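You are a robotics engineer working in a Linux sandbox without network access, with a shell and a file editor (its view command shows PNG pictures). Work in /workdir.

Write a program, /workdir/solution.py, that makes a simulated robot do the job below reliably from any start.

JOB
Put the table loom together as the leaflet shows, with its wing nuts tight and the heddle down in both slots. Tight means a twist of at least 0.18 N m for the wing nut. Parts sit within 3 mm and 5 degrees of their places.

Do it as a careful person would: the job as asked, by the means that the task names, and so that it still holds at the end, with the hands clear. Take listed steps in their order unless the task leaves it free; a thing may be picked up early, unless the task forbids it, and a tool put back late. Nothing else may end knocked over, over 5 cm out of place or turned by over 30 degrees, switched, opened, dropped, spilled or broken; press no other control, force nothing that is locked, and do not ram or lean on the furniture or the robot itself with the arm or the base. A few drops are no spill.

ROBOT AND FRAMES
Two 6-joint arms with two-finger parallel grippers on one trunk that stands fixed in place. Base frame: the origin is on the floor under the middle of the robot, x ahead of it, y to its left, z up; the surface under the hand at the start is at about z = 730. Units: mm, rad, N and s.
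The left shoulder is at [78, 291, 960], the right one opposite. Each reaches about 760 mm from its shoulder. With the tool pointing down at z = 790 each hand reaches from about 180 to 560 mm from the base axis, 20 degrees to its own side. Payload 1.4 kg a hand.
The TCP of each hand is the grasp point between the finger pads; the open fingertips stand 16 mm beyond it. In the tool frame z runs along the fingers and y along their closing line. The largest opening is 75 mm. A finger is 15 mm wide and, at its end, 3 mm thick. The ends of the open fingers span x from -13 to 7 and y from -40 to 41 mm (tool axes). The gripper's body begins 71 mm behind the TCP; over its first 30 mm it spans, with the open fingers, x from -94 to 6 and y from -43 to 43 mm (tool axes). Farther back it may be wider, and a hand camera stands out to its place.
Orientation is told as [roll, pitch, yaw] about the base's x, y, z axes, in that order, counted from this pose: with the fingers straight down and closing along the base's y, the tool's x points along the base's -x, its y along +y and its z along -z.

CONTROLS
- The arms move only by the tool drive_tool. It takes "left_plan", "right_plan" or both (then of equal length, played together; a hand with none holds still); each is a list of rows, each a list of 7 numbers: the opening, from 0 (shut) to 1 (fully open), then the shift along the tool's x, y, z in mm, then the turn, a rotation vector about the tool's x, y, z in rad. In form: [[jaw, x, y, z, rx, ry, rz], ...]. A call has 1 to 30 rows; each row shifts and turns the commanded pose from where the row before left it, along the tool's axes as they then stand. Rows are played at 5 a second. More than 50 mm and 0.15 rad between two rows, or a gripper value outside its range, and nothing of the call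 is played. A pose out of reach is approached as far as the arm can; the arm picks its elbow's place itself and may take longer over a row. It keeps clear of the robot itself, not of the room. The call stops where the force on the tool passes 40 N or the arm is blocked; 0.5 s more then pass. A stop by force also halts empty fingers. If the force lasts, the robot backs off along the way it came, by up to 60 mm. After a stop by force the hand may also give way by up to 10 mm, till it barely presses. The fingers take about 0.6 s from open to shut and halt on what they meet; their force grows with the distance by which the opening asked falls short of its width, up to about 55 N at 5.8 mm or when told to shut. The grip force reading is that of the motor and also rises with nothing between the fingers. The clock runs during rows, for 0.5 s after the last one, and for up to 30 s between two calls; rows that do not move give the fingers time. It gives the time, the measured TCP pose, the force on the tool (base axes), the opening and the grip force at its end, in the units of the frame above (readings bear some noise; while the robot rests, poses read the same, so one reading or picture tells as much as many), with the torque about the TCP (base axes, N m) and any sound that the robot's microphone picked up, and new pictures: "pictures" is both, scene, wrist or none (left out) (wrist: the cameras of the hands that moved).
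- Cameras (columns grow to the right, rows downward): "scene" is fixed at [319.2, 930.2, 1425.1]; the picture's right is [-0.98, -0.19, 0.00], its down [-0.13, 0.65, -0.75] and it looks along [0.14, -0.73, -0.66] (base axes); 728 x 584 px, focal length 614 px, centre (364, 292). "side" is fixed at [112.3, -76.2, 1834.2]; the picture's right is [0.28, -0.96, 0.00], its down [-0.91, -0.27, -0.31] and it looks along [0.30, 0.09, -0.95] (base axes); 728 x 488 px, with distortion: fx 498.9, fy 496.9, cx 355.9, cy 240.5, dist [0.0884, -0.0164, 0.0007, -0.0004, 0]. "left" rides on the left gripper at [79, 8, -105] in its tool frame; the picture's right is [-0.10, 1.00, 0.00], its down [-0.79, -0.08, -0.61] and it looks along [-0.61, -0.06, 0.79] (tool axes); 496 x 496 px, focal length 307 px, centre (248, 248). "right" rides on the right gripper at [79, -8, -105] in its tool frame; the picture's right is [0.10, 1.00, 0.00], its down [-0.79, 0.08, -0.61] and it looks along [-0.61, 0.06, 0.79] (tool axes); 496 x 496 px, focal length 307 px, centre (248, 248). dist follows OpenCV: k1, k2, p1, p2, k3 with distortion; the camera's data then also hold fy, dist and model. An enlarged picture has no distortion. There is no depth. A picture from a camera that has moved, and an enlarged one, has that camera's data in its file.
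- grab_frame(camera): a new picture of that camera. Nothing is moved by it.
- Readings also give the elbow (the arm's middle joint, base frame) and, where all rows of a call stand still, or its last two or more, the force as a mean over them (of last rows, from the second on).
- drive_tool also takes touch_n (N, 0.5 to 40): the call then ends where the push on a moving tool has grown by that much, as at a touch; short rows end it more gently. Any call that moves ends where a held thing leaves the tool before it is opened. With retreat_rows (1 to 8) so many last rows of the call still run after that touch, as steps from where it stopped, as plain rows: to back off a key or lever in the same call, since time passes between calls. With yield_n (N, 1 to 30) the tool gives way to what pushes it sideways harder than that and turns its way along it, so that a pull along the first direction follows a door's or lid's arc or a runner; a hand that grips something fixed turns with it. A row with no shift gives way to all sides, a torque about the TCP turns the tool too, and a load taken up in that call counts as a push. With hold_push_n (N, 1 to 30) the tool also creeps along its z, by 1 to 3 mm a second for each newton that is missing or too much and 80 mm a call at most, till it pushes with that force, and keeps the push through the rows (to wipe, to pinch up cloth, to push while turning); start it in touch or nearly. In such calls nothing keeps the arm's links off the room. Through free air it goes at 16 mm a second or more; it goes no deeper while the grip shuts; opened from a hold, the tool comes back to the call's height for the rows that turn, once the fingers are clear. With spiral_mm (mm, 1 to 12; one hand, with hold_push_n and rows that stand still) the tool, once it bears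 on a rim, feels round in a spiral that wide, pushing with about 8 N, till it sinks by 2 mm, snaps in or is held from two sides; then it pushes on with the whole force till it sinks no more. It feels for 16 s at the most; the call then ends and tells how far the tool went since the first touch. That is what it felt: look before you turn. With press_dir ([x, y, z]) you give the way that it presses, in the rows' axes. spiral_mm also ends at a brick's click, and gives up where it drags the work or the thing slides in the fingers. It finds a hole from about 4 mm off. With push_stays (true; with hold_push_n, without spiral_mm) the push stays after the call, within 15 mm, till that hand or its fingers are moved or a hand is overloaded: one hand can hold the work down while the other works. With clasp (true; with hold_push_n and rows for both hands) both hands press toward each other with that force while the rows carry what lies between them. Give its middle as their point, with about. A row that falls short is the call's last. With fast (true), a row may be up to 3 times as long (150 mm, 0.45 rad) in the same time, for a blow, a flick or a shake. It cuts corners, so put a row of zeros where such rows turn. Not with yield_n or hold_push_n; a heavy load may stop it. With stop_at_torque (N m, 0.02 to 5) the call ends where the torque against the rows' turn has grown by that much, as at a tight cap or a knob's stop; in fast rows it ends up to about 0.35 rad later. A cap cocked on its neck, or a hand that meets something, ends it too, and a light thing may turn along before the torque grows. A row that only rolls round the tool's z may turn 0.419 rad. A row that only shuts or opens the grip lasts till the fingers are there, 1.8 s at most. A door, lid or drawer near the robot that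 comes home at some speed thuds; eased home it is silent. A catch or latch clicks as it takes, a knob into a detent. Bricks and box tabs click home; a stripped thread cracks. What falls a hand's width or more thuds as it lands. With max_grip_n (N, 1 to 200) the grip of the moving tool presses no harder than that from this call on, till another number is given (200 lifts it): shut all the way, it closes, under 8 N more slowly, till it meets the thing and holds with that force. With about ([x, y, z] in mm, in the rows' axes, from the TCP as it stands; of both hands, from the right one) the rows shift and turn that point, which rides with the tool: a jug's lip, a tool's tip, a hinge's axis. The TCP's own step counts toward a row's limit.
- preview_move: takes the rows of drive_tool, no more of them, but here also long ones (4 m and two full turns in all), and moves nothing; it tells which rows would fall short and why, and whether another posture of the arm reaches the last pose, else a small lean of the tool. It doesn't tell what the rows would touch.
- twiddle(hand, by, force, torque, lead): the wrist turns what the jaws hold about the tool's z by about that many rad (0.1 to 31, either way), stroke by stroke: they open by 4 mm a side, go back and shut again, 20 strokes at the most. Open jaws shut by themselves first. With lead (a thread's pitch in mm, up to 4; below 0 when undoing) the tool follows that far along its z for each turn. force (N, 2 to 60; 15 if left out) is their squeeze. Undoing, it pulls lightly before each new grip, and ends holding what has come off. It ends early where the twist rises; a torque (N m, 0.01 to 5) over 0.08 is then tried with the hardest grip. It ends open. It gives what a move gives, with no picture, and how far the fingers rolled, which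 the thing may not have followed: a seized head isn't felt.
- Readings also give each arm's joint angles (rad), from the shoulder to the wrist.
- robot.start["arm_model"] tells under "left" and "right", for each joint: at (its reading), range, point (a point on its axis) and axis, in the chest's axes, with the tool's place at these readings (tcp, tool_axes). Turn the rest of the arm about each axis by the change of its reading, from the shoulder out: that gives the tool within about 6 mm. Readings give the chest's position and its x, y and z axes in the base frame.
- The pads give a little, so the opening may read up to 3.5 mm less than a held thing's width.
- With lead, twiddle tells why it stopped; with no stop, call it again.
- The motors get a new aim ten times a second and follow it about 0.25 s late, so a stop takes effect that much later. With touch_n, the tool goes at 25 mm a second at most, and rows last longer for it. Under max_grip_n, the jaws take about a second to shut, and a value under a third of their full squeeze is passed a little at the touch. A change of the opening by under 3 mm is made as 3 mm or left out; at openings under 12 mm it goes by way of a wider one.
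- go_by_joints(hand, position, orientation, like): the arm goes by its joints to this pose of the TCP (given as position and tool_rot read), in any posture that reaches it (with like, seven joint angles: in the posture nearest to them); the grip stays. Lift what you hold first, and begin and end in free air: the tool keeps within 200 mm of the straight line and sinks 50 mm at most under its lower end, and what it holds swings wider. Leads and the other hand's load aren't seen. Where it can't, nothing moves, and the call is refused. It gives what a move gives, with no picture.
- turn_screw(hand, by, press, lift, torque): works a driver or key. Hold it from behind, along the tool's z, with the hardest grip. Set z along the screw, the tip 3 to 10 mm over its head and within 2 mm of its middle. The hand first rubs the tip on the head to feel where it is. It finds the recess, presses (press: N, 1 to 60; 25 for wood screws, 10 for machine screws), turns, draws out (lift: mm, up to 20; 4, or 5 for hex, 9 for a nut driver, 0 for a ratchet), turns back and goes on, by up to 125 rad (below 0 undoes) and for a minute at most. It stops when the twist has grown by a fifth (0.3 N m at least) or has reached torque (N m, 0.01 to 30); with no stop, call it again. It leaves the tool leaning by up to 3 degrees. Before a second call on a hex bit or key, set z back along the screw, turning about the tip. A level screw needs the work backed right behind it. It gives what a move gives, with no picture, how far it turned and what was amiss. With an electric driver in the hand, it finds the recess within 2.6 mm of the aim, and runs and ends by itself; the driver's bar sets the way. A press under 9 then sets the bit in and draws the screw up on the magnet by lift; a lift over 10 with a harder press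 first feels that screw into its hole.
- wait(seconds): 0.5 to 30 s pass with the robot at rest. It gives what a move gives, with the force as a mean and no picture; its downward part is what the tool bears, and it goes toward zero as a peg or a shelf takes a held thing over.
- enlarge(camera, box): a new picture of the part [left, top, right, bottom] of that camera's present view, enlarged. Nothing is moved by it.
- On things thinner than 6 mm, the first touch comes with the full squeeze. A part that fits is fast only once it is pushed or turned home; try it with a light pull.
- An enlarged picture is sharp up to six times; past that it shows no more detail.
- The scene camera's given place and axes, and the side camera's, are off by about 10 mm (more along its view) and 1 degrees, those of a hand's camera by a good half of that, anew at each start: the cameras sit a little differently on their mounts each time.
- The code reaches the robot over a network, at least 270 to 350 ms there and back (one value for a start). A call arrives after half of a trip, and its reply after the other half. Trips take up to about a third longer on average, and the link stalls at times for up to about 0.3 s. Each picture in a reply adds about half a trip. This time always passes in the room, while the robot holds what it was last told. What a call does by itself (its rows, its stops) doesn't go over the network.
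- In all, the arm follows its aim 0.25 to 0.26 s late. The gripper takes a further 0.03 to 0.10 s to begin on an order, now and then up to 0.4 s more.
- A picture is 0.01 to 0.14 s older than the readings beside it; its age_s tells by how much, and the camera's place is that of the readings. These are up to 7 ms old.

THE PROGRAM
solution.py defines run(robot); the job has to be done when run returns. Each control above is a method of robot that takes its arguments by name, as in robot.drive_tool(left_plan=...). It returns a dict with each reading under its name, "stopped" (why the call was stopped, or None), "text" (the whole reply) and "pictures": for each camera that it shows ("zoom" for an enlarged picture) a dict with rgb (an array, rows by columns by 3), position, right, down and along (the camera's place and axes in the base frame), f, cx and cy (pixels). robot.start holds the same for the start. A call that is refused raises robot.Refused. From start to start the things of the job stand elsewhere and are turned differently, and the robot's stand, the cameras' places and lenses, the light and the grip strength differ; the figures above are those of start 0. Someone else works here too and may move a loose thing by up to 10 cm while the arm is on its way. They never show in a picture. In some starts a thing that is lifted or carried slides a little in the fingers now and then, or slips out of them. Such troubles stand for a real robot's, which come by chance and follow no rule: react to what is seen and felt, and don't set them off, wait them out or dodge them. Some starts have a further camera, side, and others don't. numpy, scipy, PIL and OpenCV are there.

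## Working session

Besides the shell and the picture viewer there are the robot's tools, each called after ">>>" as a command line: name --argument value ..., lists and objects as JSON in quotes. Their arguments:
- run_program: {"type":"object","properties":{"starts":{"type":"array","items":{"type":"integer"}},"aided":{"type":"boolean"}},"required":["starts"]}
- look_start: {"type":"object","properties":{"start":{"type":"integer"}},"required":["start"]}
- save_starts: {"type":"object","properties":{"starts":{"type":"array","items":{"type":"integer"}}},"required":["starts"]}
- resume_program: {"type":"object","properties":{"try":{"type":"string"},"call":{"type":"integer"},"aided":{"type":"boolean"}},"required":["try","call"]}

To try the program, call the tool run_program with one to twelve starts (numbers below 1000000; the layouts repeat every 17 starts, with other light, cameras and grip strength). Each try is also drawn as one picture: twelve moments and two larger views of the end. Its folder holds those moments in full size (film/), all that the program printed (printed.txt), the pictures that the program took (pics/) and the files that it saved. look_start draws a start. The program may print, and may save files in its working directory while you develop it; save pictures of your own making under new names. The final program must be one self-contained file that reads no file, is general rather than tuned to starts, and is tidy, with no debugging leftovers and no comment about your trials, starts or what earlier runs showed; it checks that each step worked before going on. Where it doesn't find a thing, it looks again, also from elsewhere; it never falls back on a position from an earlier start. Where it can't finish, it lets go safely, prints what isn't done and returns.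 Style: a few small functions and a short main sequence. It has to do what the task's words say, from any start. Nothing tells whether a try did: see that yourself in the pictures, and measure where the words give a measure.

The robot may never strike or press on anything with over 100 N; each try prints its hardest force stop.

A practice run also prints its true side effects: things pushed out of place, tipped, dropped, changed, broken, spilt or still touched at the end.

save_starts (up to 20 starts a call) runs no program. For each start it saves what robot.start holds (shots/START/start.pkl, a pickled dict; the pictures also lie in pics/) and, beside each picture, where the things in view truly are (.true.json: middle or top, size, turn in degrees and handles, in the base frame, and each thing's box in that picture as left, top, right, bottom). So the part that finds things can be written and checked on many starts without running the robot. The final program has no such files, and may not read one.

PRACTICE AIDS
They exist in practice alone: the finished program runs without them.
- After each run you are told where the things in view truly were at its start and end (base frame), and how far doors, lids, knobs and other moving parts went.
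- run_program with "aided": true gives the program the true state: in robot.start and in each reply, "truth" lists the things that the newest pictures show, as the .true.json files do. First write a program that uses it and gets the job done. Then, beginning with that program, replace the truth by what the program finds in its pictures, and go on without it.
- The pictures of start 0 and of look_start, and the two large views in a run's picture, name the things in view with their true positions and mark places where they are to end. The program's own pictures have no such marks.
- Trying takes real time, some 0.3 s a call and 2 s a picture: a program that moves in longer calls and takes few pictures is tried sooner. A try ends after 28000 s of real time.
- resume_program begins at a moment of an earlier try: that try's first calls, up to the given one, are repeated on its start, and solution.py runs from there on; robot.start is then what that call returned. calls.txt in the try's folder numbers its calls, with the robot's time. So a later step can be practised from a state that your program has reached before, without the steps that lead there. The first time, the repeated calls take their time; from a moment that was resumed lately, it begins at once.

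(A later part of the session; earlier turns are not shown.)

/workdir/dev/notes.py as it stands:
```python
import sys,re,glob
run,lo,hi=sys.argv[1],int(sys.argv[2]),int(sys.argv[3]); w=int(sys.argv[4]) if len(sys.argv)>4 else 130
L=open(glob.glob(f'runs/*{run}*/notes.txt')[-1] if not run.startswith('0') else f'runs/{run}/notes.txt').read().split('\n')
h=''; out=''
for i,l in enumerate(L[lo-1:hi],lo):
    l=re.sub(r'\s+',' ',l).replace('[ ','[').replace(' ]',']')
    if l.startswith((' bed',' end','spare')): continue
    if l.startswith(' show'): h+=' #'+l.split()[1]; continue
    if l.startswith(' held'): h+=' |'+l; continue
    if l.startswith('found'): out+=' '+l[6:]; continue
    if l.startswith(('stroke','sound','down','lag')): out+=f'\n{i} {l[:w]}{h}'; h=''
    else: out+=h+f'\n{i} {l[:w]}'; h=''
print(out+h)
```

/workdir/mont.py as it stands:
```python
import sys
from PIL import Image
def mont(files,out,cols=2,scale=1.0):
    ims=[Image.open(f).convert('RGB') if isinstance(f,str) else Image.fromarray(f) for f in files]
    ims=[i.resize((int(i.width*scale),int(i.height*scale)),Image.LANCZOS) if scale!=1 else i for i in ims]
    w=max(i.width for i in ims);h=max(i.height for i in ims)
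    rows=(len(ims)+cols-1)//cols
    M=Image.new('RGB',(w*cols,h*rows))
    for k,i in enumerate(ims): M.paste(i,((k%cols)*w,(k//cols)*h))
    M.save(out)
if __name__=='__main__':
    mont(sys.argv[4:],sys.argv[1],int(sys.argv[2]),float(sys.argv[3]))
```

```bash
cd /workdir; python dev/notes.py 048_start1802 1 75 150; python dev/notes.py 048_start1802 400 532 150
```

```text
1 bed [428.96 197.54] -95.96 12
2 bed [430.17 196.12] -96.18 19
3 bed [431.43 195.67] -96.29 19 rail [579. 493. 730.] 0.62 heddle [639. 208. 738.] 0.57 rail [575. 583. 730.] 0.57 riser [403. -35. 730.] 0.55 beam [567. 373. 730.] 0.52 riser [477. 22. 730.] 0.52 shuttle [386. -291. 730.] 0.51 beam [486. 429. 730.] 0.51 block [414. 14. 730.] 0.44 riser [480. -78. 730.] 0.43 riser [320. -148. 730.] 0.38 block [535. -132. 730.] 0.35 nut [626. 36. 730.] 0.3 nut [269. -475. 730.] 0.26 nut [275. 530. 730.] 0.25 nut [269. -506. 730.] 0.25
29 PLAN shuttle right [386. -291.] [393. 200. 750.] 0.9 0.93 call 50 t 7337.3
30 inspect shuttle [-2.22 1.9 -1.91] [-2.22 1.9 -1.91] -0.53 0.67 0.67 #1
32 inspect shuttle [0.99 0.27 0.73] [0.99 0.27 0.73] -0.07 0.62 0.62 #2
34 hover [3.05 -0.9 1.69] [2.03 -1.2 0.93] F [-0.2, -0.6, 2.3]
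35 inspect shuttle [0.64 -1.14 -1.55] [0.64 -1.14 -1.55] -0.28 0.55 0.55 #3
37 rival fallen shuttle [-5.67 -0.88 -3.58] 5.68 0.22
38 at grasp [0.16 -0.12 -3.26] [1.21 -0.14 -2.42] F [-2.7, 0.1, 9.1]
39 inspect shuttle [0.06 0.99 -2.09] [0.06 0.99 -2.09] 0.04 0.56 0.56 #4
41 at grasp [0.96 1.39 -3.39] [2.16 0.1 -4.24] F [-6.0, 0.0, 17.3]
42 inspect shuttle [1.31 0.23 -2.14] [1.31 0.23 -2.14] 0.35 0.59 0.59 #5
44 at grasp [0.32 0.19 -3.67] [0.96 0.13 -4.68] F [-5.6, -0.5, 15.0]
45 inspect shuttle [-0.46 -0.83 -2.14] [-0.46 -0.83 -2.14] -0.19 0.59 0.59 #6
47 at grasp [-1.04 0.52 -3.54] [0.56 1.37 -4.76] F [-5.7, -0.5, 16.1]
48 gripped 27.4 28.0
49 lifted 27.4
53 lag [0.29 0.05 -1.29] | held 0.58 [3.76 -0.4 0.31 -0.8 0.32 -0.94] 27.4 #7
57 stroke shuttle 0 [1.05 -0.19 -13.26 0.1 -0.29 -0.33] [-13.57 -12.96] F [0.1, -0.8, 0.9] err [-2.1 0.3 -1.8 0.] | held 0.47 [3.83 -0.48 -0.03 -0.67 0.1 -0.81] 27.4 #8
58 home 0 [2.38 -0.29 -1.15 0.22 -0.4 -0.27] F [-4.4, -7.2, 1.3] False
60 misfit shuttle 0.67 [1.9 -0.29 -1.59 0.1 -0.33 -0.19] ['shuttle[388, 199, 759] -96/0'] #9
62 PLAN riser left [403. -35.] [355. 312. 750.] 0.0 0.0 call 79 t 7423.06
63 inspect riser [-1.48 -3.66 0.61] [-1.09 -3.24 1.82] 1.49 0.72 0.49 #10
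65 rival fallen riser [-3.61 -6.5 -7.35] 52.62 0.16
66 inspect riser [-0.65 -0.07 -1.25] [-0.14 0.28 -0.2] 0.13 0.7 0.5 #11
68 rival fallen riser [0.52 0.53 -2.62] 33.43 0.12
69 hover [2.54 0.78 -2.77] [2.68 0.49 -2.59] F [-0.4, 0.8, 0.6]
70 inspect riser [0.81 0.59 -0.93] [1.26 0.99 -0.05] -1.76 0.54 0.46 #12
72 rival fallen riser [3.24 2.02 -1.23] 31.54 0.15
73 at grasp [2.17 1.1 -0.34] [1.83 0.69 -2.62] F [0.8, -0.3, 2.5]
74 inspect riser [0.12 0.27 -1.18] [0.55 0.6 -0.17] -12.34 0.58 0.45 #13

400 nut 0.55 0.26 -87.42 ['nut[331, 99, 808] -87/0']
401  turn 0.35 [-0.85 2.46 1.24] T -0.03 19.1 t 8388.8 call 447 #87
404 nut 0.53 -0.46 -94.19 ['nut[331, 99, 808] 86/0']
405  turn 0.7 [-0.05 5.88 -1.09] T -0.02 19.1 t 8405.79 call 450 #88
408 nut 0.38 -0.8 -87.85 ['nut[331, 99, 807] -86/0']
409 HALT stopped in row 15 (left hand): the held thing left the tool; the commanded pose is now the measured one []
410  turn 1.7 [0. 0. 0.] T 0.13 20.1 t 8421.23 call 453 #89
413 nut 0.54 -1.43 -44.81 ['nut[331, 99, 807] 135/0']
414  step 0.15 0.24 31.4 [0.67 0.73 -0.25] [-2.1, 1.4, 2.8]
415  step 0.0 0.14 31.4 [0.59 1.25 -0.2] [-2.4, 1.1, 0.2]
416  step -0.15 0.29 31.4 [0.39 1.34 -0.17] [-2.5, 1.5, -0.1]
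417  step -0.3 0.35 31.4 [-0.86 1.3 -0.22] [-3.6, 2.1, 0.4]
418  turn 1.0 [-0.86 1.3 -0.22] T 0.35 31.4 t 8437.68 call 462 #90
421 nut 0.55 -1.64 109.72 ['nut[331, 99, 807] 110/0']
422 PLAN nut right [271. -455.] [504. 82. 804.] 0.9 1.02 call 465 t 8441.83
423 inspect nut [2.96 -33.97 -2.37] [3.21 -35.2 -2.72] 1.71 0.26 0.1 #91
425 rival fallen nut [-8.15 4.05 -2.95] 179.99 0.18
426 TROUBLE the nut is not where it should be call 470 bed[426, 194, 770] -96/0; riser[523, 289, 757] 15/0; riser[331, 99, 757] -4/0; riser[500, 81, 757]  heddle [639. 208. 738.] 0.58 block [413. 14. 730.] 0.43 block [534. -132. 730.] 0.36 nut [626. 36. 730.] 0.28 nut [269. -531. 730.] 0.26 nut [267. -428. 730.] 0.24
438 PLAN nut right [269. -531.] [502. 83. 804.] 0.9 1.01 call 505 t 8514.22
439 inspect nut [2.27 -22.33 -3.23] [2.69 -24.34 -4.49] 0.82 0.28 0.12 #92
441 rival fallen nut [-9. -5.24 2.4] 179.8 0.21
442 TROUBLE the nut is not where it should be call 509 bed[426, 194, 770] -96/0; riser[523, 289, 757] 15/0; riser[331, 99, 757] -4/0; riser[500, 81, 757]  heddle [639. 208. 738.] 0.62 block [414. 14. 730.] 0.41 block [531. -132. 730.] 0.36 nut [692. -203. 730.] 0.31 nut [626. 36. 730.] 0.28 nut [268. -419. 730.] 0.25
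454 PLAN nut right [268. -419.] [503. 81. 804.] 0.9 1.82 call 544 t 8593.68
455 inspect nut [5.55 -22.08 -2.53] [5.98 -22.14 -4.05] 0.11 0.25 0.11 #93
457 rival fallen nut [-5.15 3.65 -0.61] 178.7 0.12
458 TROUBLE the nut is not where it should be call 548 bed[426, 194, 770] -96/0; riser[523, 289, 757] 15/0; riser[331, 99, 757] -4/0; riser[500, 81, 757]  heddle [639. 208. 738.] 0.58 block [414. 14. 730.] 0.44 block [533. -132. 730.] 0.38 nut [690. -204. 730.] 0.29 nut [626. 37. 730.] 0.29 nut [755. -107. 730.] 0.24
468 PLAN nut right [690. -204.] [320. 20. 730.] 1.32 1.3 call 583 t 8664.75
469 inspect nut [3.53 4.07 -11.03] [2.78 3.25 -10.56] 5.45 0.53 0.53 #94
471 rival fallen nut [5.75 8.04 -3.68] 138.83 0.14
472 inspect nut [2.57 5.35 -0.23] [-0.86 0.92 1.56] 0.3 0.63 0.59 #95
474 hover [0.9 1. 2.74] [1.7 0.11 1.14] F [-3.6, 0.3, 1.6]
475 inspect nut [-11.55 -10.68 -0.58] [-6.98 -5.58 -2.02] 2.68 0.29 0.33 #96
477 rival fallen nut [2.06 -5.48 -1.84] 145.12 0.2
478 at grasp [-9.99 -7.53 -3.62] [-2.11 -1.51 -5.63] F [-1.7, 0.9, 1.5]
479 inspect nut [-9.73 -1.16 -0.4] [-7.78 1.96 -0.9] 16.45 0.32 0.17 #97
481 rival fallen nut [-0.53 -5.07 1.81] 87.71 0.23
482 at grasp [-9.14 -0.86 -1.76] [-2.75 0.17 -5.46] F [-2.5, 0.6, 2.2]
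483 inspect nut [4.19 -1.83 -9.84] [5.46 1.18 -9.94] -3.63 0.24 0.17 #98
485 rival fallen nut [-2.92 0.13 0.74] -24.75 0.2
486 TROUBLE the nut is not where it should be call 599 bed[426, 194, 770] -96/0; riser[523, 289, 757] 15/0; riser[331, 99, 757] -4/0; riser[500, 81, 757]  heddle [639. 208. 738.] 0.53 block [413. 14. 730.] 0.43 block [534. -131. 730.] 0.36 nut [626. 36. 730.] 0.27 nut [681. -202. 730.] 0.23 nut [270. -486. 730.] 0.22
496 PLAN nut right [270. -486.] [503. 82. 804.] 0.9 2.95 call 635 t 8758.66
497 inspect nut [1.72 -27.94 -2.41] [2.34 -29.34 -3.79] 1.05 0.27 0.1 #99
499 rival fallen nut [-9.26 -5.33 2.61] 179.63 0.14
500 TROUBLE the nut is not where it should be call 639 bed[426, 194, 770] -96/0; riser[523, 289, 757] 15/0; riser[331, 99, 757] -4/0; riser[500, 81, 757]  heddle [639. 208. 738.] 0.54 block [414. 14. 730.] 0.46 block [534. -132. 730.] 0.35 nut [626. 36. 730.] 0.27 nut [757. -106. 730.] 0.23 nut [682. -203. 730.] 0.22
510 PLAN nut right [682. -203.] [320. 20. 730.] 1.12 1.36 call 674 t 8830.48
511 inspect nut [4.28 3.8 -11.16] [3.68 3.36 -10.69] -0.55 0.57 0.57 #100
513 inspect nut [2.7 7.13 -1.05] [-0.81 4.12 1.21] -0.05 0.58 0.55 #101
515 rival fallen nut [5.33 -1.07 -2.18] -111.5 0.2
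516 hover [-1.41 2.63 -0.97] [-0.63 -1.5 -2.23] F [-0.6, -0.6, 1.2]
517 inspect nut [3.11 1.69 -1.63] [0.2 -0.44 -0.55] -0.5 0.65 0.64 #102
519 at grasp [-1.16 -2.19 -2.2] [-2.09 -3.09 -5.42] F [-3.1, -0.8, 1.6]
520 inspect nut [3.58 0.26 -1.42] [0.51 -2.06 -0.28] -0.17 0.65 0.62 #103
522 at grasp [0.55 -1.27 -1.91] [-1.81 -1.97 -5.56] F [-7.4, -0.3, 1.5]
523 gripped 11.9 14.66
524 lifted 11.9
526 down [8.98 0.09 1.29 0.61 -1.9 -0.35] F [-3.3, -2.2, 4.4] | held 0.48 [3.49 -0.14 1.95 -0.03 -0.35 -0.21] 11.9
527 inspect nut [3.09 0.7 -2.73] [1.55 -0.97 -1.33] -0.16 0.56 0.53 #104
529 rival fallen nut [6.66 -7.26 -2.48] -103.3 0.16
530 TRUE []
531 PLAN nut left [328. 25.] [359. 310. 804.] 0.0 0.0 call 700 t 8875.2
532 inspect nut [-5.06 -9.95 -4.44] [-4.04 -9.07 -1.37] 0.32 0.59 0.58
```

```bash
cd /workdir; cat dev/bn.py; cat dev/h9.py; ls runs/048_start1802 | grep -v show | tr '\n' ' '; ls runs/048_start1802/pics | head -20
```

```text
exec(open('/workdir/dev/bm.py').read())
def recs(run):
    out=[]
    with open(f'/workdir/runs/{run}/records.pkl','rb') as f:
        while True:
            try: out.append(pickle.load(f))
            except EOFError: return out
_C={}
def state(run,r,base=None):
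    """bench, arm, views for a new-style record"""
    if run not in _C: _C[run]=first_bench(base or run),hand_pics(run)[1 if base else 0:]
    b,pics=_C[run]; arm=b.arms[r['side']=='right']; b.parts=[]; b.bed.pose=r['bed'].copy()
    for k,pose,seat in r['parts']:
        p=Part(k,pose); p.seat=seat; b.parts.append(p)
    key=(run,len(b.seated()))
    if _C.get('key')!=key:
        b.loom=b.bed.shape
        for p in b.seated()[:1]: b.fix(p,p.seat)
        _C['key']=key
    return b,arm,[view_of(arm,pics[n-1],gap) for n,gap in r['views']]
def crop(v,items,centre,half=60,z=5,others=()):
    u=v.project(centre); l,t=(u-half).astype(int); M=np.float32([[z,0,-l*z+(z-1)/2],[0,z,-t*z+(z-1)/2]])
    img=cv2.warpAffine(v.rgb,M,(2*half*z,2*half*z),flags=cv2.INTER_CUBIC)
    for k,(S,T) in enumerate(items):
        i,w=outline(v,S,T,[*others,*hand_of(v,S)])
        for p in v.project(apply(T,S.points[i])): cv2.circle(img,tuple(np.rint(M@np.r_[p,1]).astype(int)),1,[(0,255,0),(255,0,255),(0,255,255)][k],-1)
    return img
def sheet(ims,cols,path='/workdir/tmp/a.png'):
    ims=ims+[np.zeros_like(ims[0])]*(-len(ims)%cols)
    cv2.imwrite(path,np.vstack([np.hstack(ims[i:i+cols]) for i in range(0,len(ims),cols)])[...,::-1])
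exec(open('/workdir/dev/lib.py').read())
KN={'loom bed':'bed','rigid heddle':'heddle','warp beam':'beam','side rail':'rail','wing nut':'nut','frame riser':'riser','heddle block':'block','wound shuttle':'shuttle'}
def true_parts(st):
    out=[]
    for t in things(st):
        k=KN[t['name']]; out.append((k,shift(*t['centre'][:2],738 if k=='heddle' else 730,np.radians(t['yaw']+(90 if k in('rail','block') else 0)))))
    return out
def loaded(f,C):
    D,arms,views=load(f); c=C[f]
    for s,a in arms.items(): a.errors=c['errors'][s]; a.white=c['white'][s]
    for v in views: v.update()
    P=true_parts(D['start']); G=c['bed']@inv([T for k,T in P if k=='bed'][0])
    return D,arms,views,[(k,G@T) for k,T in P]
bare0.png bare1.png bare2.png bare3.png bare4.png bare5.png bare6.png bare7.png bench1021.pkl bench1046.pkl bench1076.pkl bench111.pkl bench1110.pkl bench154.pkl bench184.pkl bench215.pkl bench242.pkl bench264.pkl bench285.pkl bench306.pkl bench331.pkl bench371.pkl bench407.pkl bench465.pkl bench50.pkl bench505.pkl bench544.pkl bench583.pkl bench635.pkl bench674.pkl bench700.pkl bench726.pkl bench789.pkl bench79.pkl bench812.pkl bench834.pkl bench898.pkl bench923.pkl bench958.pkl calls.txt film film.png notes.txt pics printed.txt records.pkl replies.txt solution.py start.pkl 000_left.json
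000_left.png
000_right.json
000_right.png
000_scene.json
000_scene.png
000_side.json
000_side.png
006_left.json
006_left.png
008_left.json
008_left.png
011_left.json
011_left.png
014_left.json
014_left.png
016_left.json
016_left.png
019_left.json
019_left.png
```

```bash
cd /workdir; d=runs/048_start1802; python mont.py tmp/a.png 4 0.8 $(ls $d/pics/*_right.png | sed -n 2,7p) $d/show_091.jpg $d/show_094.jpg $d/show_095.jpg $d/show_096.jpg $d/show_097.jpg $d/show_098.jpg; cat dev/bm.py | head -40
```

```text
exec(open('/workdir/dev/lib.py').read()); exec(open('/workdir/dev/save.py').read())
import json
from PIL import Image
def note(*a): pass
def picture(path):
    d=json.load(open(path[:-4]+'.json')); d['rgb']=np.array(Image.open(path).convert('RGB')); return d
def view_of(arm,path,gap=75):
    p=picture(path); arm.q=arm.chain.ik(camera_pose(p)@inv(arm.lens)); arm.gap=gap; return View(arm,p)
def hand_pics(run):
    return [f for f in sorted(glob.glob(f'/workdir/runs/{run}/pics/*.png'),key=lambda f:int(os.path.basename(f).split('_')[0])) if os.path.basename(f).split('_')[1][:-4] in('left','right','zoom') and not os.path.basename(f).startswith('000')]
def records(run):
    out=[]
    with open(f'/workdir/runs/{run}/measures.pkl','rb') as f:
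        while True:
            try: out.append(pickle.load(f))
            except EOFError: return out
def first_bench(run):
    return restore(None,min(glob.glob(f'/workdir/runs/{run}/bench*.pkl'),key=lambda f:int(os.path.basename(f)[5:-4])))
_B={}
def setup(run,r):
    if run not in _B: _B[run]=first_bench(run),hand_pics(run)
    b,pics=_B[run]; arm=b.arms[r['side']=='right']; b.parts=[]; b.bed.pose=r['before'][1].copy()
    key=(run,len(r['seated']))
    for k,s in r['seated']:
        p=Part(k,b.bed.pose@s); p.seat=s; b.parts.append(p)
    if _B.get('key')!=key:
        b.loom=b.bed.shape
        for p in b.parts[:1]: b.fix(p,p.seat)
        _B['key']=key
    return b,arm,[view_of(arm,pics[n-1],gap) for n,gap in r['views']]
def terr(r,T,bed):
    k=r['kind']; c=apply(T,(0,0,MID[k]))
    tb=[t for t in r['truth'] if t['name']=='loom bed']; tp=sorted([t for t in r['truth'] if t['name'].endswith(k) and norm(np.array(t['centre'])-c)<30],key=lambda t:norm(np.array(t['centre'])-c))
    if not tb or not tp: return None
    B=shift(*tb[0]['centre'][:2],730,yaw_of(bed)+wrap(np.radians(tb[0]['yaw'])-yaw_of(bed),PI))
    return apply(inv(bed),c)-apply(inv(B),tp[0]['centre'])
def true_bed(R,j):
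    """true bed pose with the yaw refined from risers seated on it at any moment at which it lay the same"""
    tb=[t for t in R[j]['truth'] if t['name']=='loom bed']
    if not tb: return None
```

View /workdir/tmp/a.png

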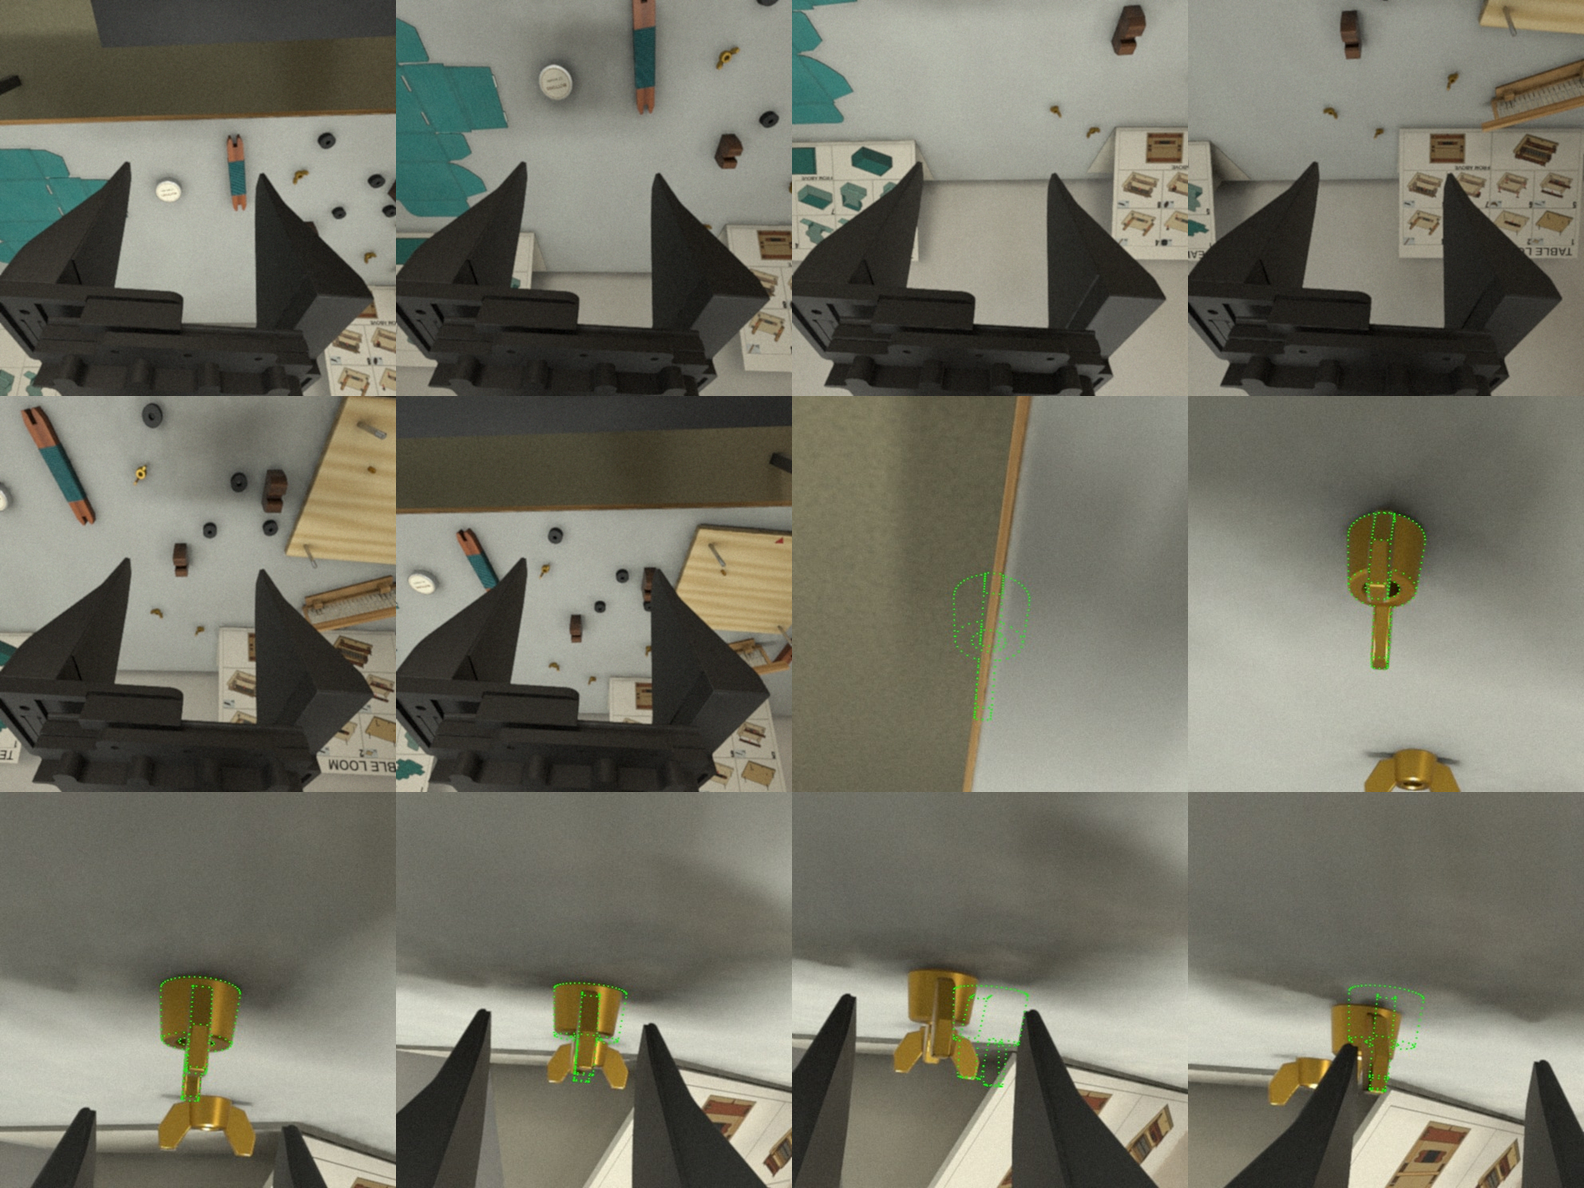

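```bash
cd /workdir; for s in 1808 1810 1815 1816 1817 1803 1804 1811; do echo == $s; grep -an "TROUBLE\|HALT.*40\|HALT.*limit" runs/048_start$s/notes.txt | cut -c1-110; done; for d in runs/048_start*; do echo $d $(awk '/^PLAN/{exit} /^found/{if ($NF<0.38) printf "%s:%s ", $2, $NF}' $d/notes.txt); done
```

```text
== 1808
91:TROUBLE the riser is not where it should be call 134 bed[464, 28, 770] -89/0; riser[380, -78, 757] -35/0; r
646:HALT stopped in row 22 (right hand): the force on the tool passed its limit at 40 N (the readings are from
656:TROUBLE the hand does not get at the nut call 686 bed[464, 28, 770] -90/0; riser[379, -78, 757] -35/0; ris
833:TROUBLE the hand does not get at the heddle call 883 bed[464, 28, 770] -90/0; riser[378, -78, 757] -35/0; 
== 1810
462:TROUBLE the rail does not go on call 403 bed[351, 74, 770] -81/0; riser[452, -16, 757] -17/0; riser[418, 1
897:HALT stopped in row 3 (left hand): the force on the tool passed its limit at 40 N (the readings are from a
901:TROUBLE the nut is not where it should be call 823 bed[349, 73, 770] -81/0; riser[449, -19, 757] -17/0; ri
== 1815
802:TROUBLE the nut does not go on call 802 bed[453, 104, 770] -92/0; riser[365, 2, 757] 76/0; riser[535, -4, 
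== 1816
405:TROUBLE the beam does not go on call 349 bed[470, 25, 770] -90/0; riser[556, -80, 757] -141/0; riser[385, 
780:TROUBLE the fingers have missed the nut call 720 bed[469, 27, 770] -91/0; riser[553, -78, 757] -142/0; ris
800:HALT stopped in row 7 (right hand): the force on the tool passed its limit at 40 N (the readings are from 
805:HALT stopped in row 10 (right hand): the force on the tool passed its limit at 40 N (the readings are from
810:HALT stopped in row 12 (right hand): the force on the tool passed its limit at 40 N (the readings are from
814:HALT stopped in row 6 (right hand): the force on the tool passed its limit at 40 N (the readings are from 
819:TROUBLE the hand does not get at the nut call 779 bed[469, 27, 770] -91/0; riser[553, -78, 757] -142/0; ri
== 1817
60:TROUBLE the hand does not get at the shuttle call 91 bed[370, 89, 770] -90/0; riser[273, -96, 737] -165/0; 
96:TROUBLE the shuttle is not where it should be call 139 bed[370, 89, 770] -90/0; riser[273, -96, 737] -165/0
== 1803
220:TROUBLE the beam is not in the hand call 253 bed[339, 69, 770] -15/0; riser[215, 15, 757] -62/0; riser[261
== 1804
159:TROUBLE the riser is not where it should be call 188 bed[343, 182, 770] -11/0; riser[463, 245, 757] -43/0;
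277:TROUBLE the rail is not in the hand call 320 bed[343, 182, 770] -11/0; riser[463, 245, 757] -43/0; riser[2
== 1811
94:TROUBLE the riser is not where it should be call 133 bed[440, 114, 770] 107/0; riser[387, -123, 737] -178/0
runs/048_start1802 block:0.35 nut:0.3 nut:0.26 nut:0.25 nut:0.25
runs/048_start1803
runs/048_start1804 nut:0.29
runs/048_start1808
runs/048_start1809
runs/048_start1810
runs/048_start1811
runs/048_start1813
runs/048_start1814
runs/048_start1815 nut:0.35 nut:0.32
runs/048_start1816
runs/048_start1817
```

```bash
cd /workdir; python dev/notes.py 048_start1817 20 130 140 | grep -av "rival"; python dev/notes.py 048_start1808 636 690 140 | grep -av rival; python dev/notes.py 048_start1808 808 870 140
```

```text
20 PLAN block right [235. -23.] [320. -140. 730.] 0.31 0.19 call 52 t 7374.74
21 inspect block [-0.57 2.24 -1.5] [-0.82 2.14 -0.68] -0.51 0.65 0.66 #1
23 inspect block [0.78 0.11 -0.65] [0.4 -0.04 -0.06] -0.11 0.63 0.62 #2
25 hover [0.95 -0.96 0.54] [0.7 -0.73 0.78] F [0.2, -0.4, 1.0]
26 hidden block
27 at grasp [-0.83 -0.5 -0.21] [-0.47 -0.89 0.28] F [-0.3, -0.3, 1.7]
28 gripped 49.3 50.0
29 lifted 49.3
31 down [0.7 1.09 -1.66 0.2 0.07 -0.04] F [-0.2, 0.1, 6.1] | held 0.63 [0.32 0.04 -0.15 0.17 -1.02 -0.06] 49.3
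32 inspect block [0.39 -0.55 -2.8] [0.15 -0.46 -2.21] 0.19 0.68 0.6 #3
34 TRUE ['block[306, -144, 751] -45/0']
35 PLAN shuttle right [554. -184.] [343. 92. 750.] 0.22 0.48 call 75 t 7426.07
36 inspect shuttle [9.39 0.13 -4.22] [9.39 0.13 -4.22] 0.12 0.69 0.69 #4
38 inspect shuttle [23.96 -29.05 -2.42] [23.96 -29.05 -2.42] 0.62 0.31 0.31 #5
41 hover [30.5 -27.32 1.27] [6.95 1.92 3.95] F [-3.8, -1.1, 1.2]
42 inspect shuttle [18.11 -19.51 2.21] [18.11 -19.51 2.21] 0.02 0.62 0.62 #6
44 hover [40.5 -14.54 5.39] [8.62 2.28 6.45] F [-0.9, -0.2, 0.0]
45 inspect shuttle [2.39 -0.38 -0.55] [2.39 -0.38 -0.55] 0.05 0.63 0.63 #7
47 hover [36.37 5.44 0.41] [6.6 2.01 6.79] F [-5.2, -0.6, 0.3]
48 inspect shuttle [23.03 3.79 -6.7] [23.03 3.79 -6.7] 0.05 0.61 0.61 #8
50 at grasp [39.41 6.47 -16.9] [-7.45 0.55 -13.1] F [5.9, 0.5, 3.4]
51 inspect shuttle [-11.62 1.19 -7.41] [-11.62 1.19 -7.41] 1.05 0.62 0.62 #9
53 at grasp [34.23 6.63 -17.84] [-0.5 0.42 -18.88] F [4.2, 0.7, 7.8]
54 inspect shuttle [-1.07 1.36 -6.91] [-1.07 1.36 -6.91] 0.3 0.64 0.64 #10
56 at grasp [31.37 4.7 -17.29] [-2.61 -0.85 -19.05] F [-0.1, -0.4, 6.7]
57 inspect shuttle [-6.43 -0.04 -7.87] [-6.43 -0.04 -7.87] -3.28 0.64 0.64 #11
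59 at grasp [29.3 5.8 -17.72] [0.58 -0.07 -17.98] F [-2.7, -0.7, 7.3]
60 TROUBLE the hand does not get at the shuttle call 91 bed[370, 89, 770] -90/0; riser[273, -96, 737] -165/0; riser[347, -183, 737] -114/0; ris riser [359. -182. 730.] 0.62 heddle [547. 151. 738.] 0.61 riser [423. -206. 730.] 0.61 riser [452. -366. 730.] 0.59 riser [285. -96. 730.] 0.55 block [288. -284. 730.] 0.54 shuttle [573. -233. 730.] 0.51 beam [371. 270. 730.] 0.51 block [319. -142. 730.] 0.51 rail [320. 499. 730.] 0.49 nut [429. -143. 730.] 0.47 nut [316. -402. 730.] 0.46 nut [380. -123. 730.] 0.45 nut [582. -293. 730.] 0.44 beam [343. 337. 730.] 0.43 rail [362. 397. 730.] 0.43
78 PLAN shuttle right [573. -233.] [342. 93. 750.] 0.0 1.38 call 127 t 7601.95
79 inspect shuttle [2.09 -0.27 -8.47] [2.09 -0.27 -8.47] -0.67 0.71 0.71 #12
81 inspect shuttle [4.72 1.21 3.34] [4.72 1.21 3.34] 0.01 0.67 0.67 #13
83 hover [8.44 2.37 4.61] [3.93 1.2 1.56] F [-7.8, -1.1, 1.1]
84 inspect shuttle [9.21 3.12 0.66] [9.21 3.12 0.66] 0.24 0.68 0.68 #14
86 hover [11.68 2.92 6.73] [5.29 0.47 7.66] F [7.0, 1.0, 0.4]
87 inspect shuttle [-2.81 0.3 0.17] [-2.81 0.3 0.17] 0.09 0.69 0.69 #15
89 hover [11.11 2.43 -1.77] [5.07 0.69 2.97] F [-4.0, -0.3, 1.5]
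90 inspect shuttle [9.19 0.41 -1.15] [9.19 0.41 -1.15] -1.18 0.6 0.6 #16
92 at grasp [10.98 0.58 -2.83] [2.32 -0.05 0.95] F [-4.8, -0.3, 1.0]
93 inspect shuttle [-18.08 -8.86 -4.26] [-18.08 -8.86 -4.26] 4.36 0.28 0.28 #17
96 TROUBLE the shuttle is not where it should be call 139 bed[370, 89, 770] -90/0; riser[273, -96, 737] -165/0; riser[347, -183, 737] -114/0; r riser [358. -183. 730.] 0.62 heddle [547. 151. 738.] 0.61 riser [423. -206. 730.] 0.59 riser [451. -366. 730.] 0.58 shuttle [527. -247. 730.] 0.57 riser [285. -96. 730.] 0.57 block [288. -285. 730.] 0.53 rail [320. 499. 730.] 0.51 block [319. -143. 730.] 0.49 beam [371. 270. 730.] 0.49 nut [379. -124. 730.] 0.45 nut [316. -402. 730.] 0.45 nut [430. -143. 730.] 0.44 rail [362. 397. 730.] 0.42 beam [343. 337. 730.] 0.42 nut [560. -307. 730.] 0.41
115 PLAN shuttle right [527. -247.] [342. 93. 750.] 0.22 0.46 call 175 t 7718.6
116 inspect shuttle [4.01 -1.02 -5.13] [4.01 -1.02 -5.13] 0.4 0.71 0.71 #18
118 inspect shuttle [0.16 0.15 -0.2] [0.16 0.15 -0.2] 0.01 0.66 0.66 #19
120 hover [-1.04 1.08 -3.72] [-0.96 0.96 -3.27] F [0.2, 0.3, 1.5]
121 inspect shuttle [-0.58 2.31 -0.42] [-0.58 2.31 -0.42] 0.22 0.65 0.65 #20
123 at grasp [-2.04 1.25 -1.95] [-1.69 -0.33 -4.13] F [0.6, -0.4, 3.2]
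124 gripped 27.6 28.0
125 lifted 27.6
129 lag [0.08 0.21 -1.35] | held 0.64 [1.92 -0.12 1.41 -0.01 -0.55 -1.02] 27.6 #21 | held 0.63 [1.93 -0.11 1.44 -0.13 -0.38 -0.89] 27.6
 #149
638 hover [15.57 4.55 0.94] [9.35 1.36 19.85] F [5.6, 0.3, -0.6]
639 inspect nut [0.99 -1.34 -1.63] [0.42 -2.34 -0.9] -0.13 0.67 0.53 #150
642 hover [11.94 4.56 -10.22] [4.33 3.35 10.16] F [6.2, 1.4, -0.3]
643 inspect nut [7.31 4.59 -2.78] [7.05 4.18 -2.63] -0.48 0.7 0.58 #151
645 at grasp [13.58 4.62 -4.] [7.1 1.88 7.1] F [-11.2, -2.4, 0.7]
646 HALT stopped in row 22 (right hand): the force on the tool passed its limit at 40 N (the readings are from after the stop); the commanded po
647 inspect nut [-6.64 12.94 -0.96] [-8.25 10.14 0.21] -9.2 0.65 0.57 #152
649 at grasp [12.09 16.74 -2.01] [-4.84 -0.5 -8.79] F [6.2, 0.8, -0.2]
650 inspect nut [-9.19 0.38 -8.93] [-10.3 -1.52 -7.84] 0.38 0.62 0.56 #153
652 at grasp [-11.04 -4.17 -11.18] [-3.42 -2.65 -10.35] F [-1.2, -0.1, 1.9]
653 inspect nut [1.72 -0.82 -8.71] [0.23 -2.72 -7.67] 0.03 0.66 0.56 #154
655 at grasp [-1.2 -0.9 -9.5] [-4.76 -0.32 -9.79] F [-5.6, -0.9, 2.6]
656 TROUBLE the hand does not get at the nut call 686 bed[464, 28, 770] -90/0; riser[379, -78, 757] -35/0; riser[549, -77, 757] -94/0; riser[549 block [379. -185. 730.] 0.55 nut [646. -119. 730.] 0.55 block [367. -307. 730.] 0.52 heddle [665. 24. 738.] 0.52
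662 PLAN nut right [646. -119.] [380. 131. 804.] 0.9 3.05 call 721 t 8996.67
663 inspect nut [1.47 3.15 -5.65] [1.32 2.91 -5.3] 0.0 0.69 0.57 #155
665 inspect nut [-0.42 4.12 -1.11] [-1.47 2.74 0.02] 0.17 0.67 0.53 #156
668 hover [-1.23 1.22 -5.93] [0.15 -1.52 -6.06] F [-0.8, -0.2, 1.7]
669 inspect nut [0.69 1.33 -0.19] [-0.47 -0.31 0.53] -0.25 0.66 0.55 #157
672 at grasp [-0.14 -1.02 -0.83] [-0.32 -2.11 -6.54] F [0.4, 0.0, 2.3]
673 gripped 13.2 14.66
674 lifted 13.2
678 lag [-0.33 0.44 -4.56] | held 0.63 [0.57 0.37 0.03 0.38 0.46 0.55] 13.2 #158
682 stroke nut 0 [3.54 2.15 0.3 0.09 -1.45 -0.28] [0.3 0.3] F [-0.1, -0.4, 4.0] err [-2.9 1.8 0.3 1.] | held 0.61 [0.86 0.24 -0.37 0.39 0.48 0.59] 13.2 #159
686 stroke nut 1 [4.13 0.62 -5.68 0.49 -1.88 -0.42] [-5.68 -5.68] F [0.7, 1.5, 1.8] err [-4.1 2.3 -0.7 0.] | held 0.57 [-0.09 0.33 1.01 0.2 0.62 1.46] 13.2 #160
687 TIGHTEN left 0 0.0 0.3 call 747 #161
690 nut 0.48 6.78 44.5 ['nut[378, 132, 813] 45/0']

810 stroke block 1 [1.94 0.33 -12.78 0.06 -0.05 -0.14] [-12.78 -12.77] F [0.5, -0.6, 1.9] err [-0.3 3.9 -1.8 0.] #191
811 home 0 [2.15 -0.48 -1.88 -0.02 -0.16 -0.04] F [0.0, 0.2, 5.8] False
813 misfit block 0.67 [1.34 -0.1 -1.21 -0.23 0.03 -0.22] ['block[463, 133, 803] -89/0'] #192
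815 PLAN heddle right [665. 24.] [466. 24. 760.] 1.01 1.2 call 868 t 9348.46
816 inspect heddle [7.01 -2.16 2.28] [7.01 -2.16 2.28] -0.05 0.46 0.46 #193
818 inspect heddle [0.42 -3.91 -0.35] [0.42 -3.91 -0.35] -0.2 0.5 0.5 #194
820 hover [1.24 -1.18 8.83] [0.98 2.6 9.07] F [2.1, 1.5, 1.0]
821 inspect heddle [-4.71 13.92 -8.97] [-4.71 13.92 -8.97] -0.24 0.43 0.43 #195
823 at grasp [-4.34 14.51 -11.29] [0.66 2.38 4.71] F [0.7, -0.1, 0.3]
824 inspect heddle [1.87 2.68 -8.08] [1.87 2.68 -8.08] -0.04 0.37 0.37 #196
826 at grasp [1.86 1.88 -10.68] [0.52 1.44 2.48] F [0.7, -0.1, 1.6]
827 inspect heddle [8.6 6.38 -10.47] [8.6 6.38 -10.47] 0.32 0.52 0.52 #197
829 at grasp [8.89 6.29 -11.44] [0.39 1.64 1.93] F [1.2, -0.5, 1.0]
830 inspect heddle [-5.31 0.47 14.5] [-5.31 0.47 14.5] -0.1 0.43 0.43 #198
832 at grasp [-3.84 2.71 20.65] [1.93 3.79 8.17] F [0.0, -0.2, 0.7]
833 TROUBLE the hand does not get at the heddle call 883 bed[464, 28, 770] -90/0; riser[378, -78, 757] -35/0; riser[549, -77, 757] -93/0; riser[ heddle [664. 24. 738.] 0.53
836 PLAN heddle right [664. 24.] [465. 26. 760.] 1.2 2.63 call 919 t 9429.77
837 inspect heddle [5.23 4.08 -14.16] [5.23 4.08 -14.16] -0.12 0.4 0.4 #199
839 inspect heddle [6.65 10.01 -2.95] [6.65 10.01 -2.95] 0.35 0.48 0.48 #200
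841 hover [14.77 12.27 19.52] [7.68 2.42 22.36] F [0.7, -0.5, -1.0]
842 inspect heddle [-3.43 -3.55 -1.65] [-3.43 -3.55 -1.65] -0.14 0.42 0.42 #201
844 hover [5.14 1.69 -14.12] [3.36 1.6 5.2] F [3.3, 2.4, 0.5]
845 inspect heddle [1.93 -1.39 7.16] [1.93 -1.39 7.16] -0.05 0.46 0.46 #202
847 at grasp [2.99 1.08 11.8] [4.1 3.75 12.24] F [2.2, 1.9, 0.1]
848 inspect heddle [2.11 2.06 -3.06] [2.11 2.06 -3.06] 0.02 0.47 0.47 #203
850 at grasp [2.78 2.66 -1.41] [4.48 3.84 12.86] F [-3.2, -1.5, 0.3]
851 gripped 7.2 11.77
852 lifted 7.2
853 side pose left (np.float64(0.3507415038271756), array([241., 168., 1063.]), np.float64(202.18867167291418), array([219., 322., 300.])) | held 0.47 [-2.75 0.83 2.96 -0.1 -0.91 -0.98] 7.2 #204
858  side 0.64 [-9.76 -0.09 13.42 -0.03 -1.43 -0.03] #205 | held 0.58 [4.98 -0.2 -11.48 -0.08 -2.34 0.03] 7.2 #206
864  side 0.71 [-1.32 -0.04 -1.48 -0.02 0.52 0.]
866 stroke heddle 72 [-1.35 -0.42 -3.14 0.55 0.26 -0.71] [-2.68 -3.59] F [8.9, 4.6, 1.0] err [-0.6 0.3 -0.1 0.] #207 | held 0.58 [5.88 0. -10.83 -0.12 -1.82 -0.27] 7.2 #208
```

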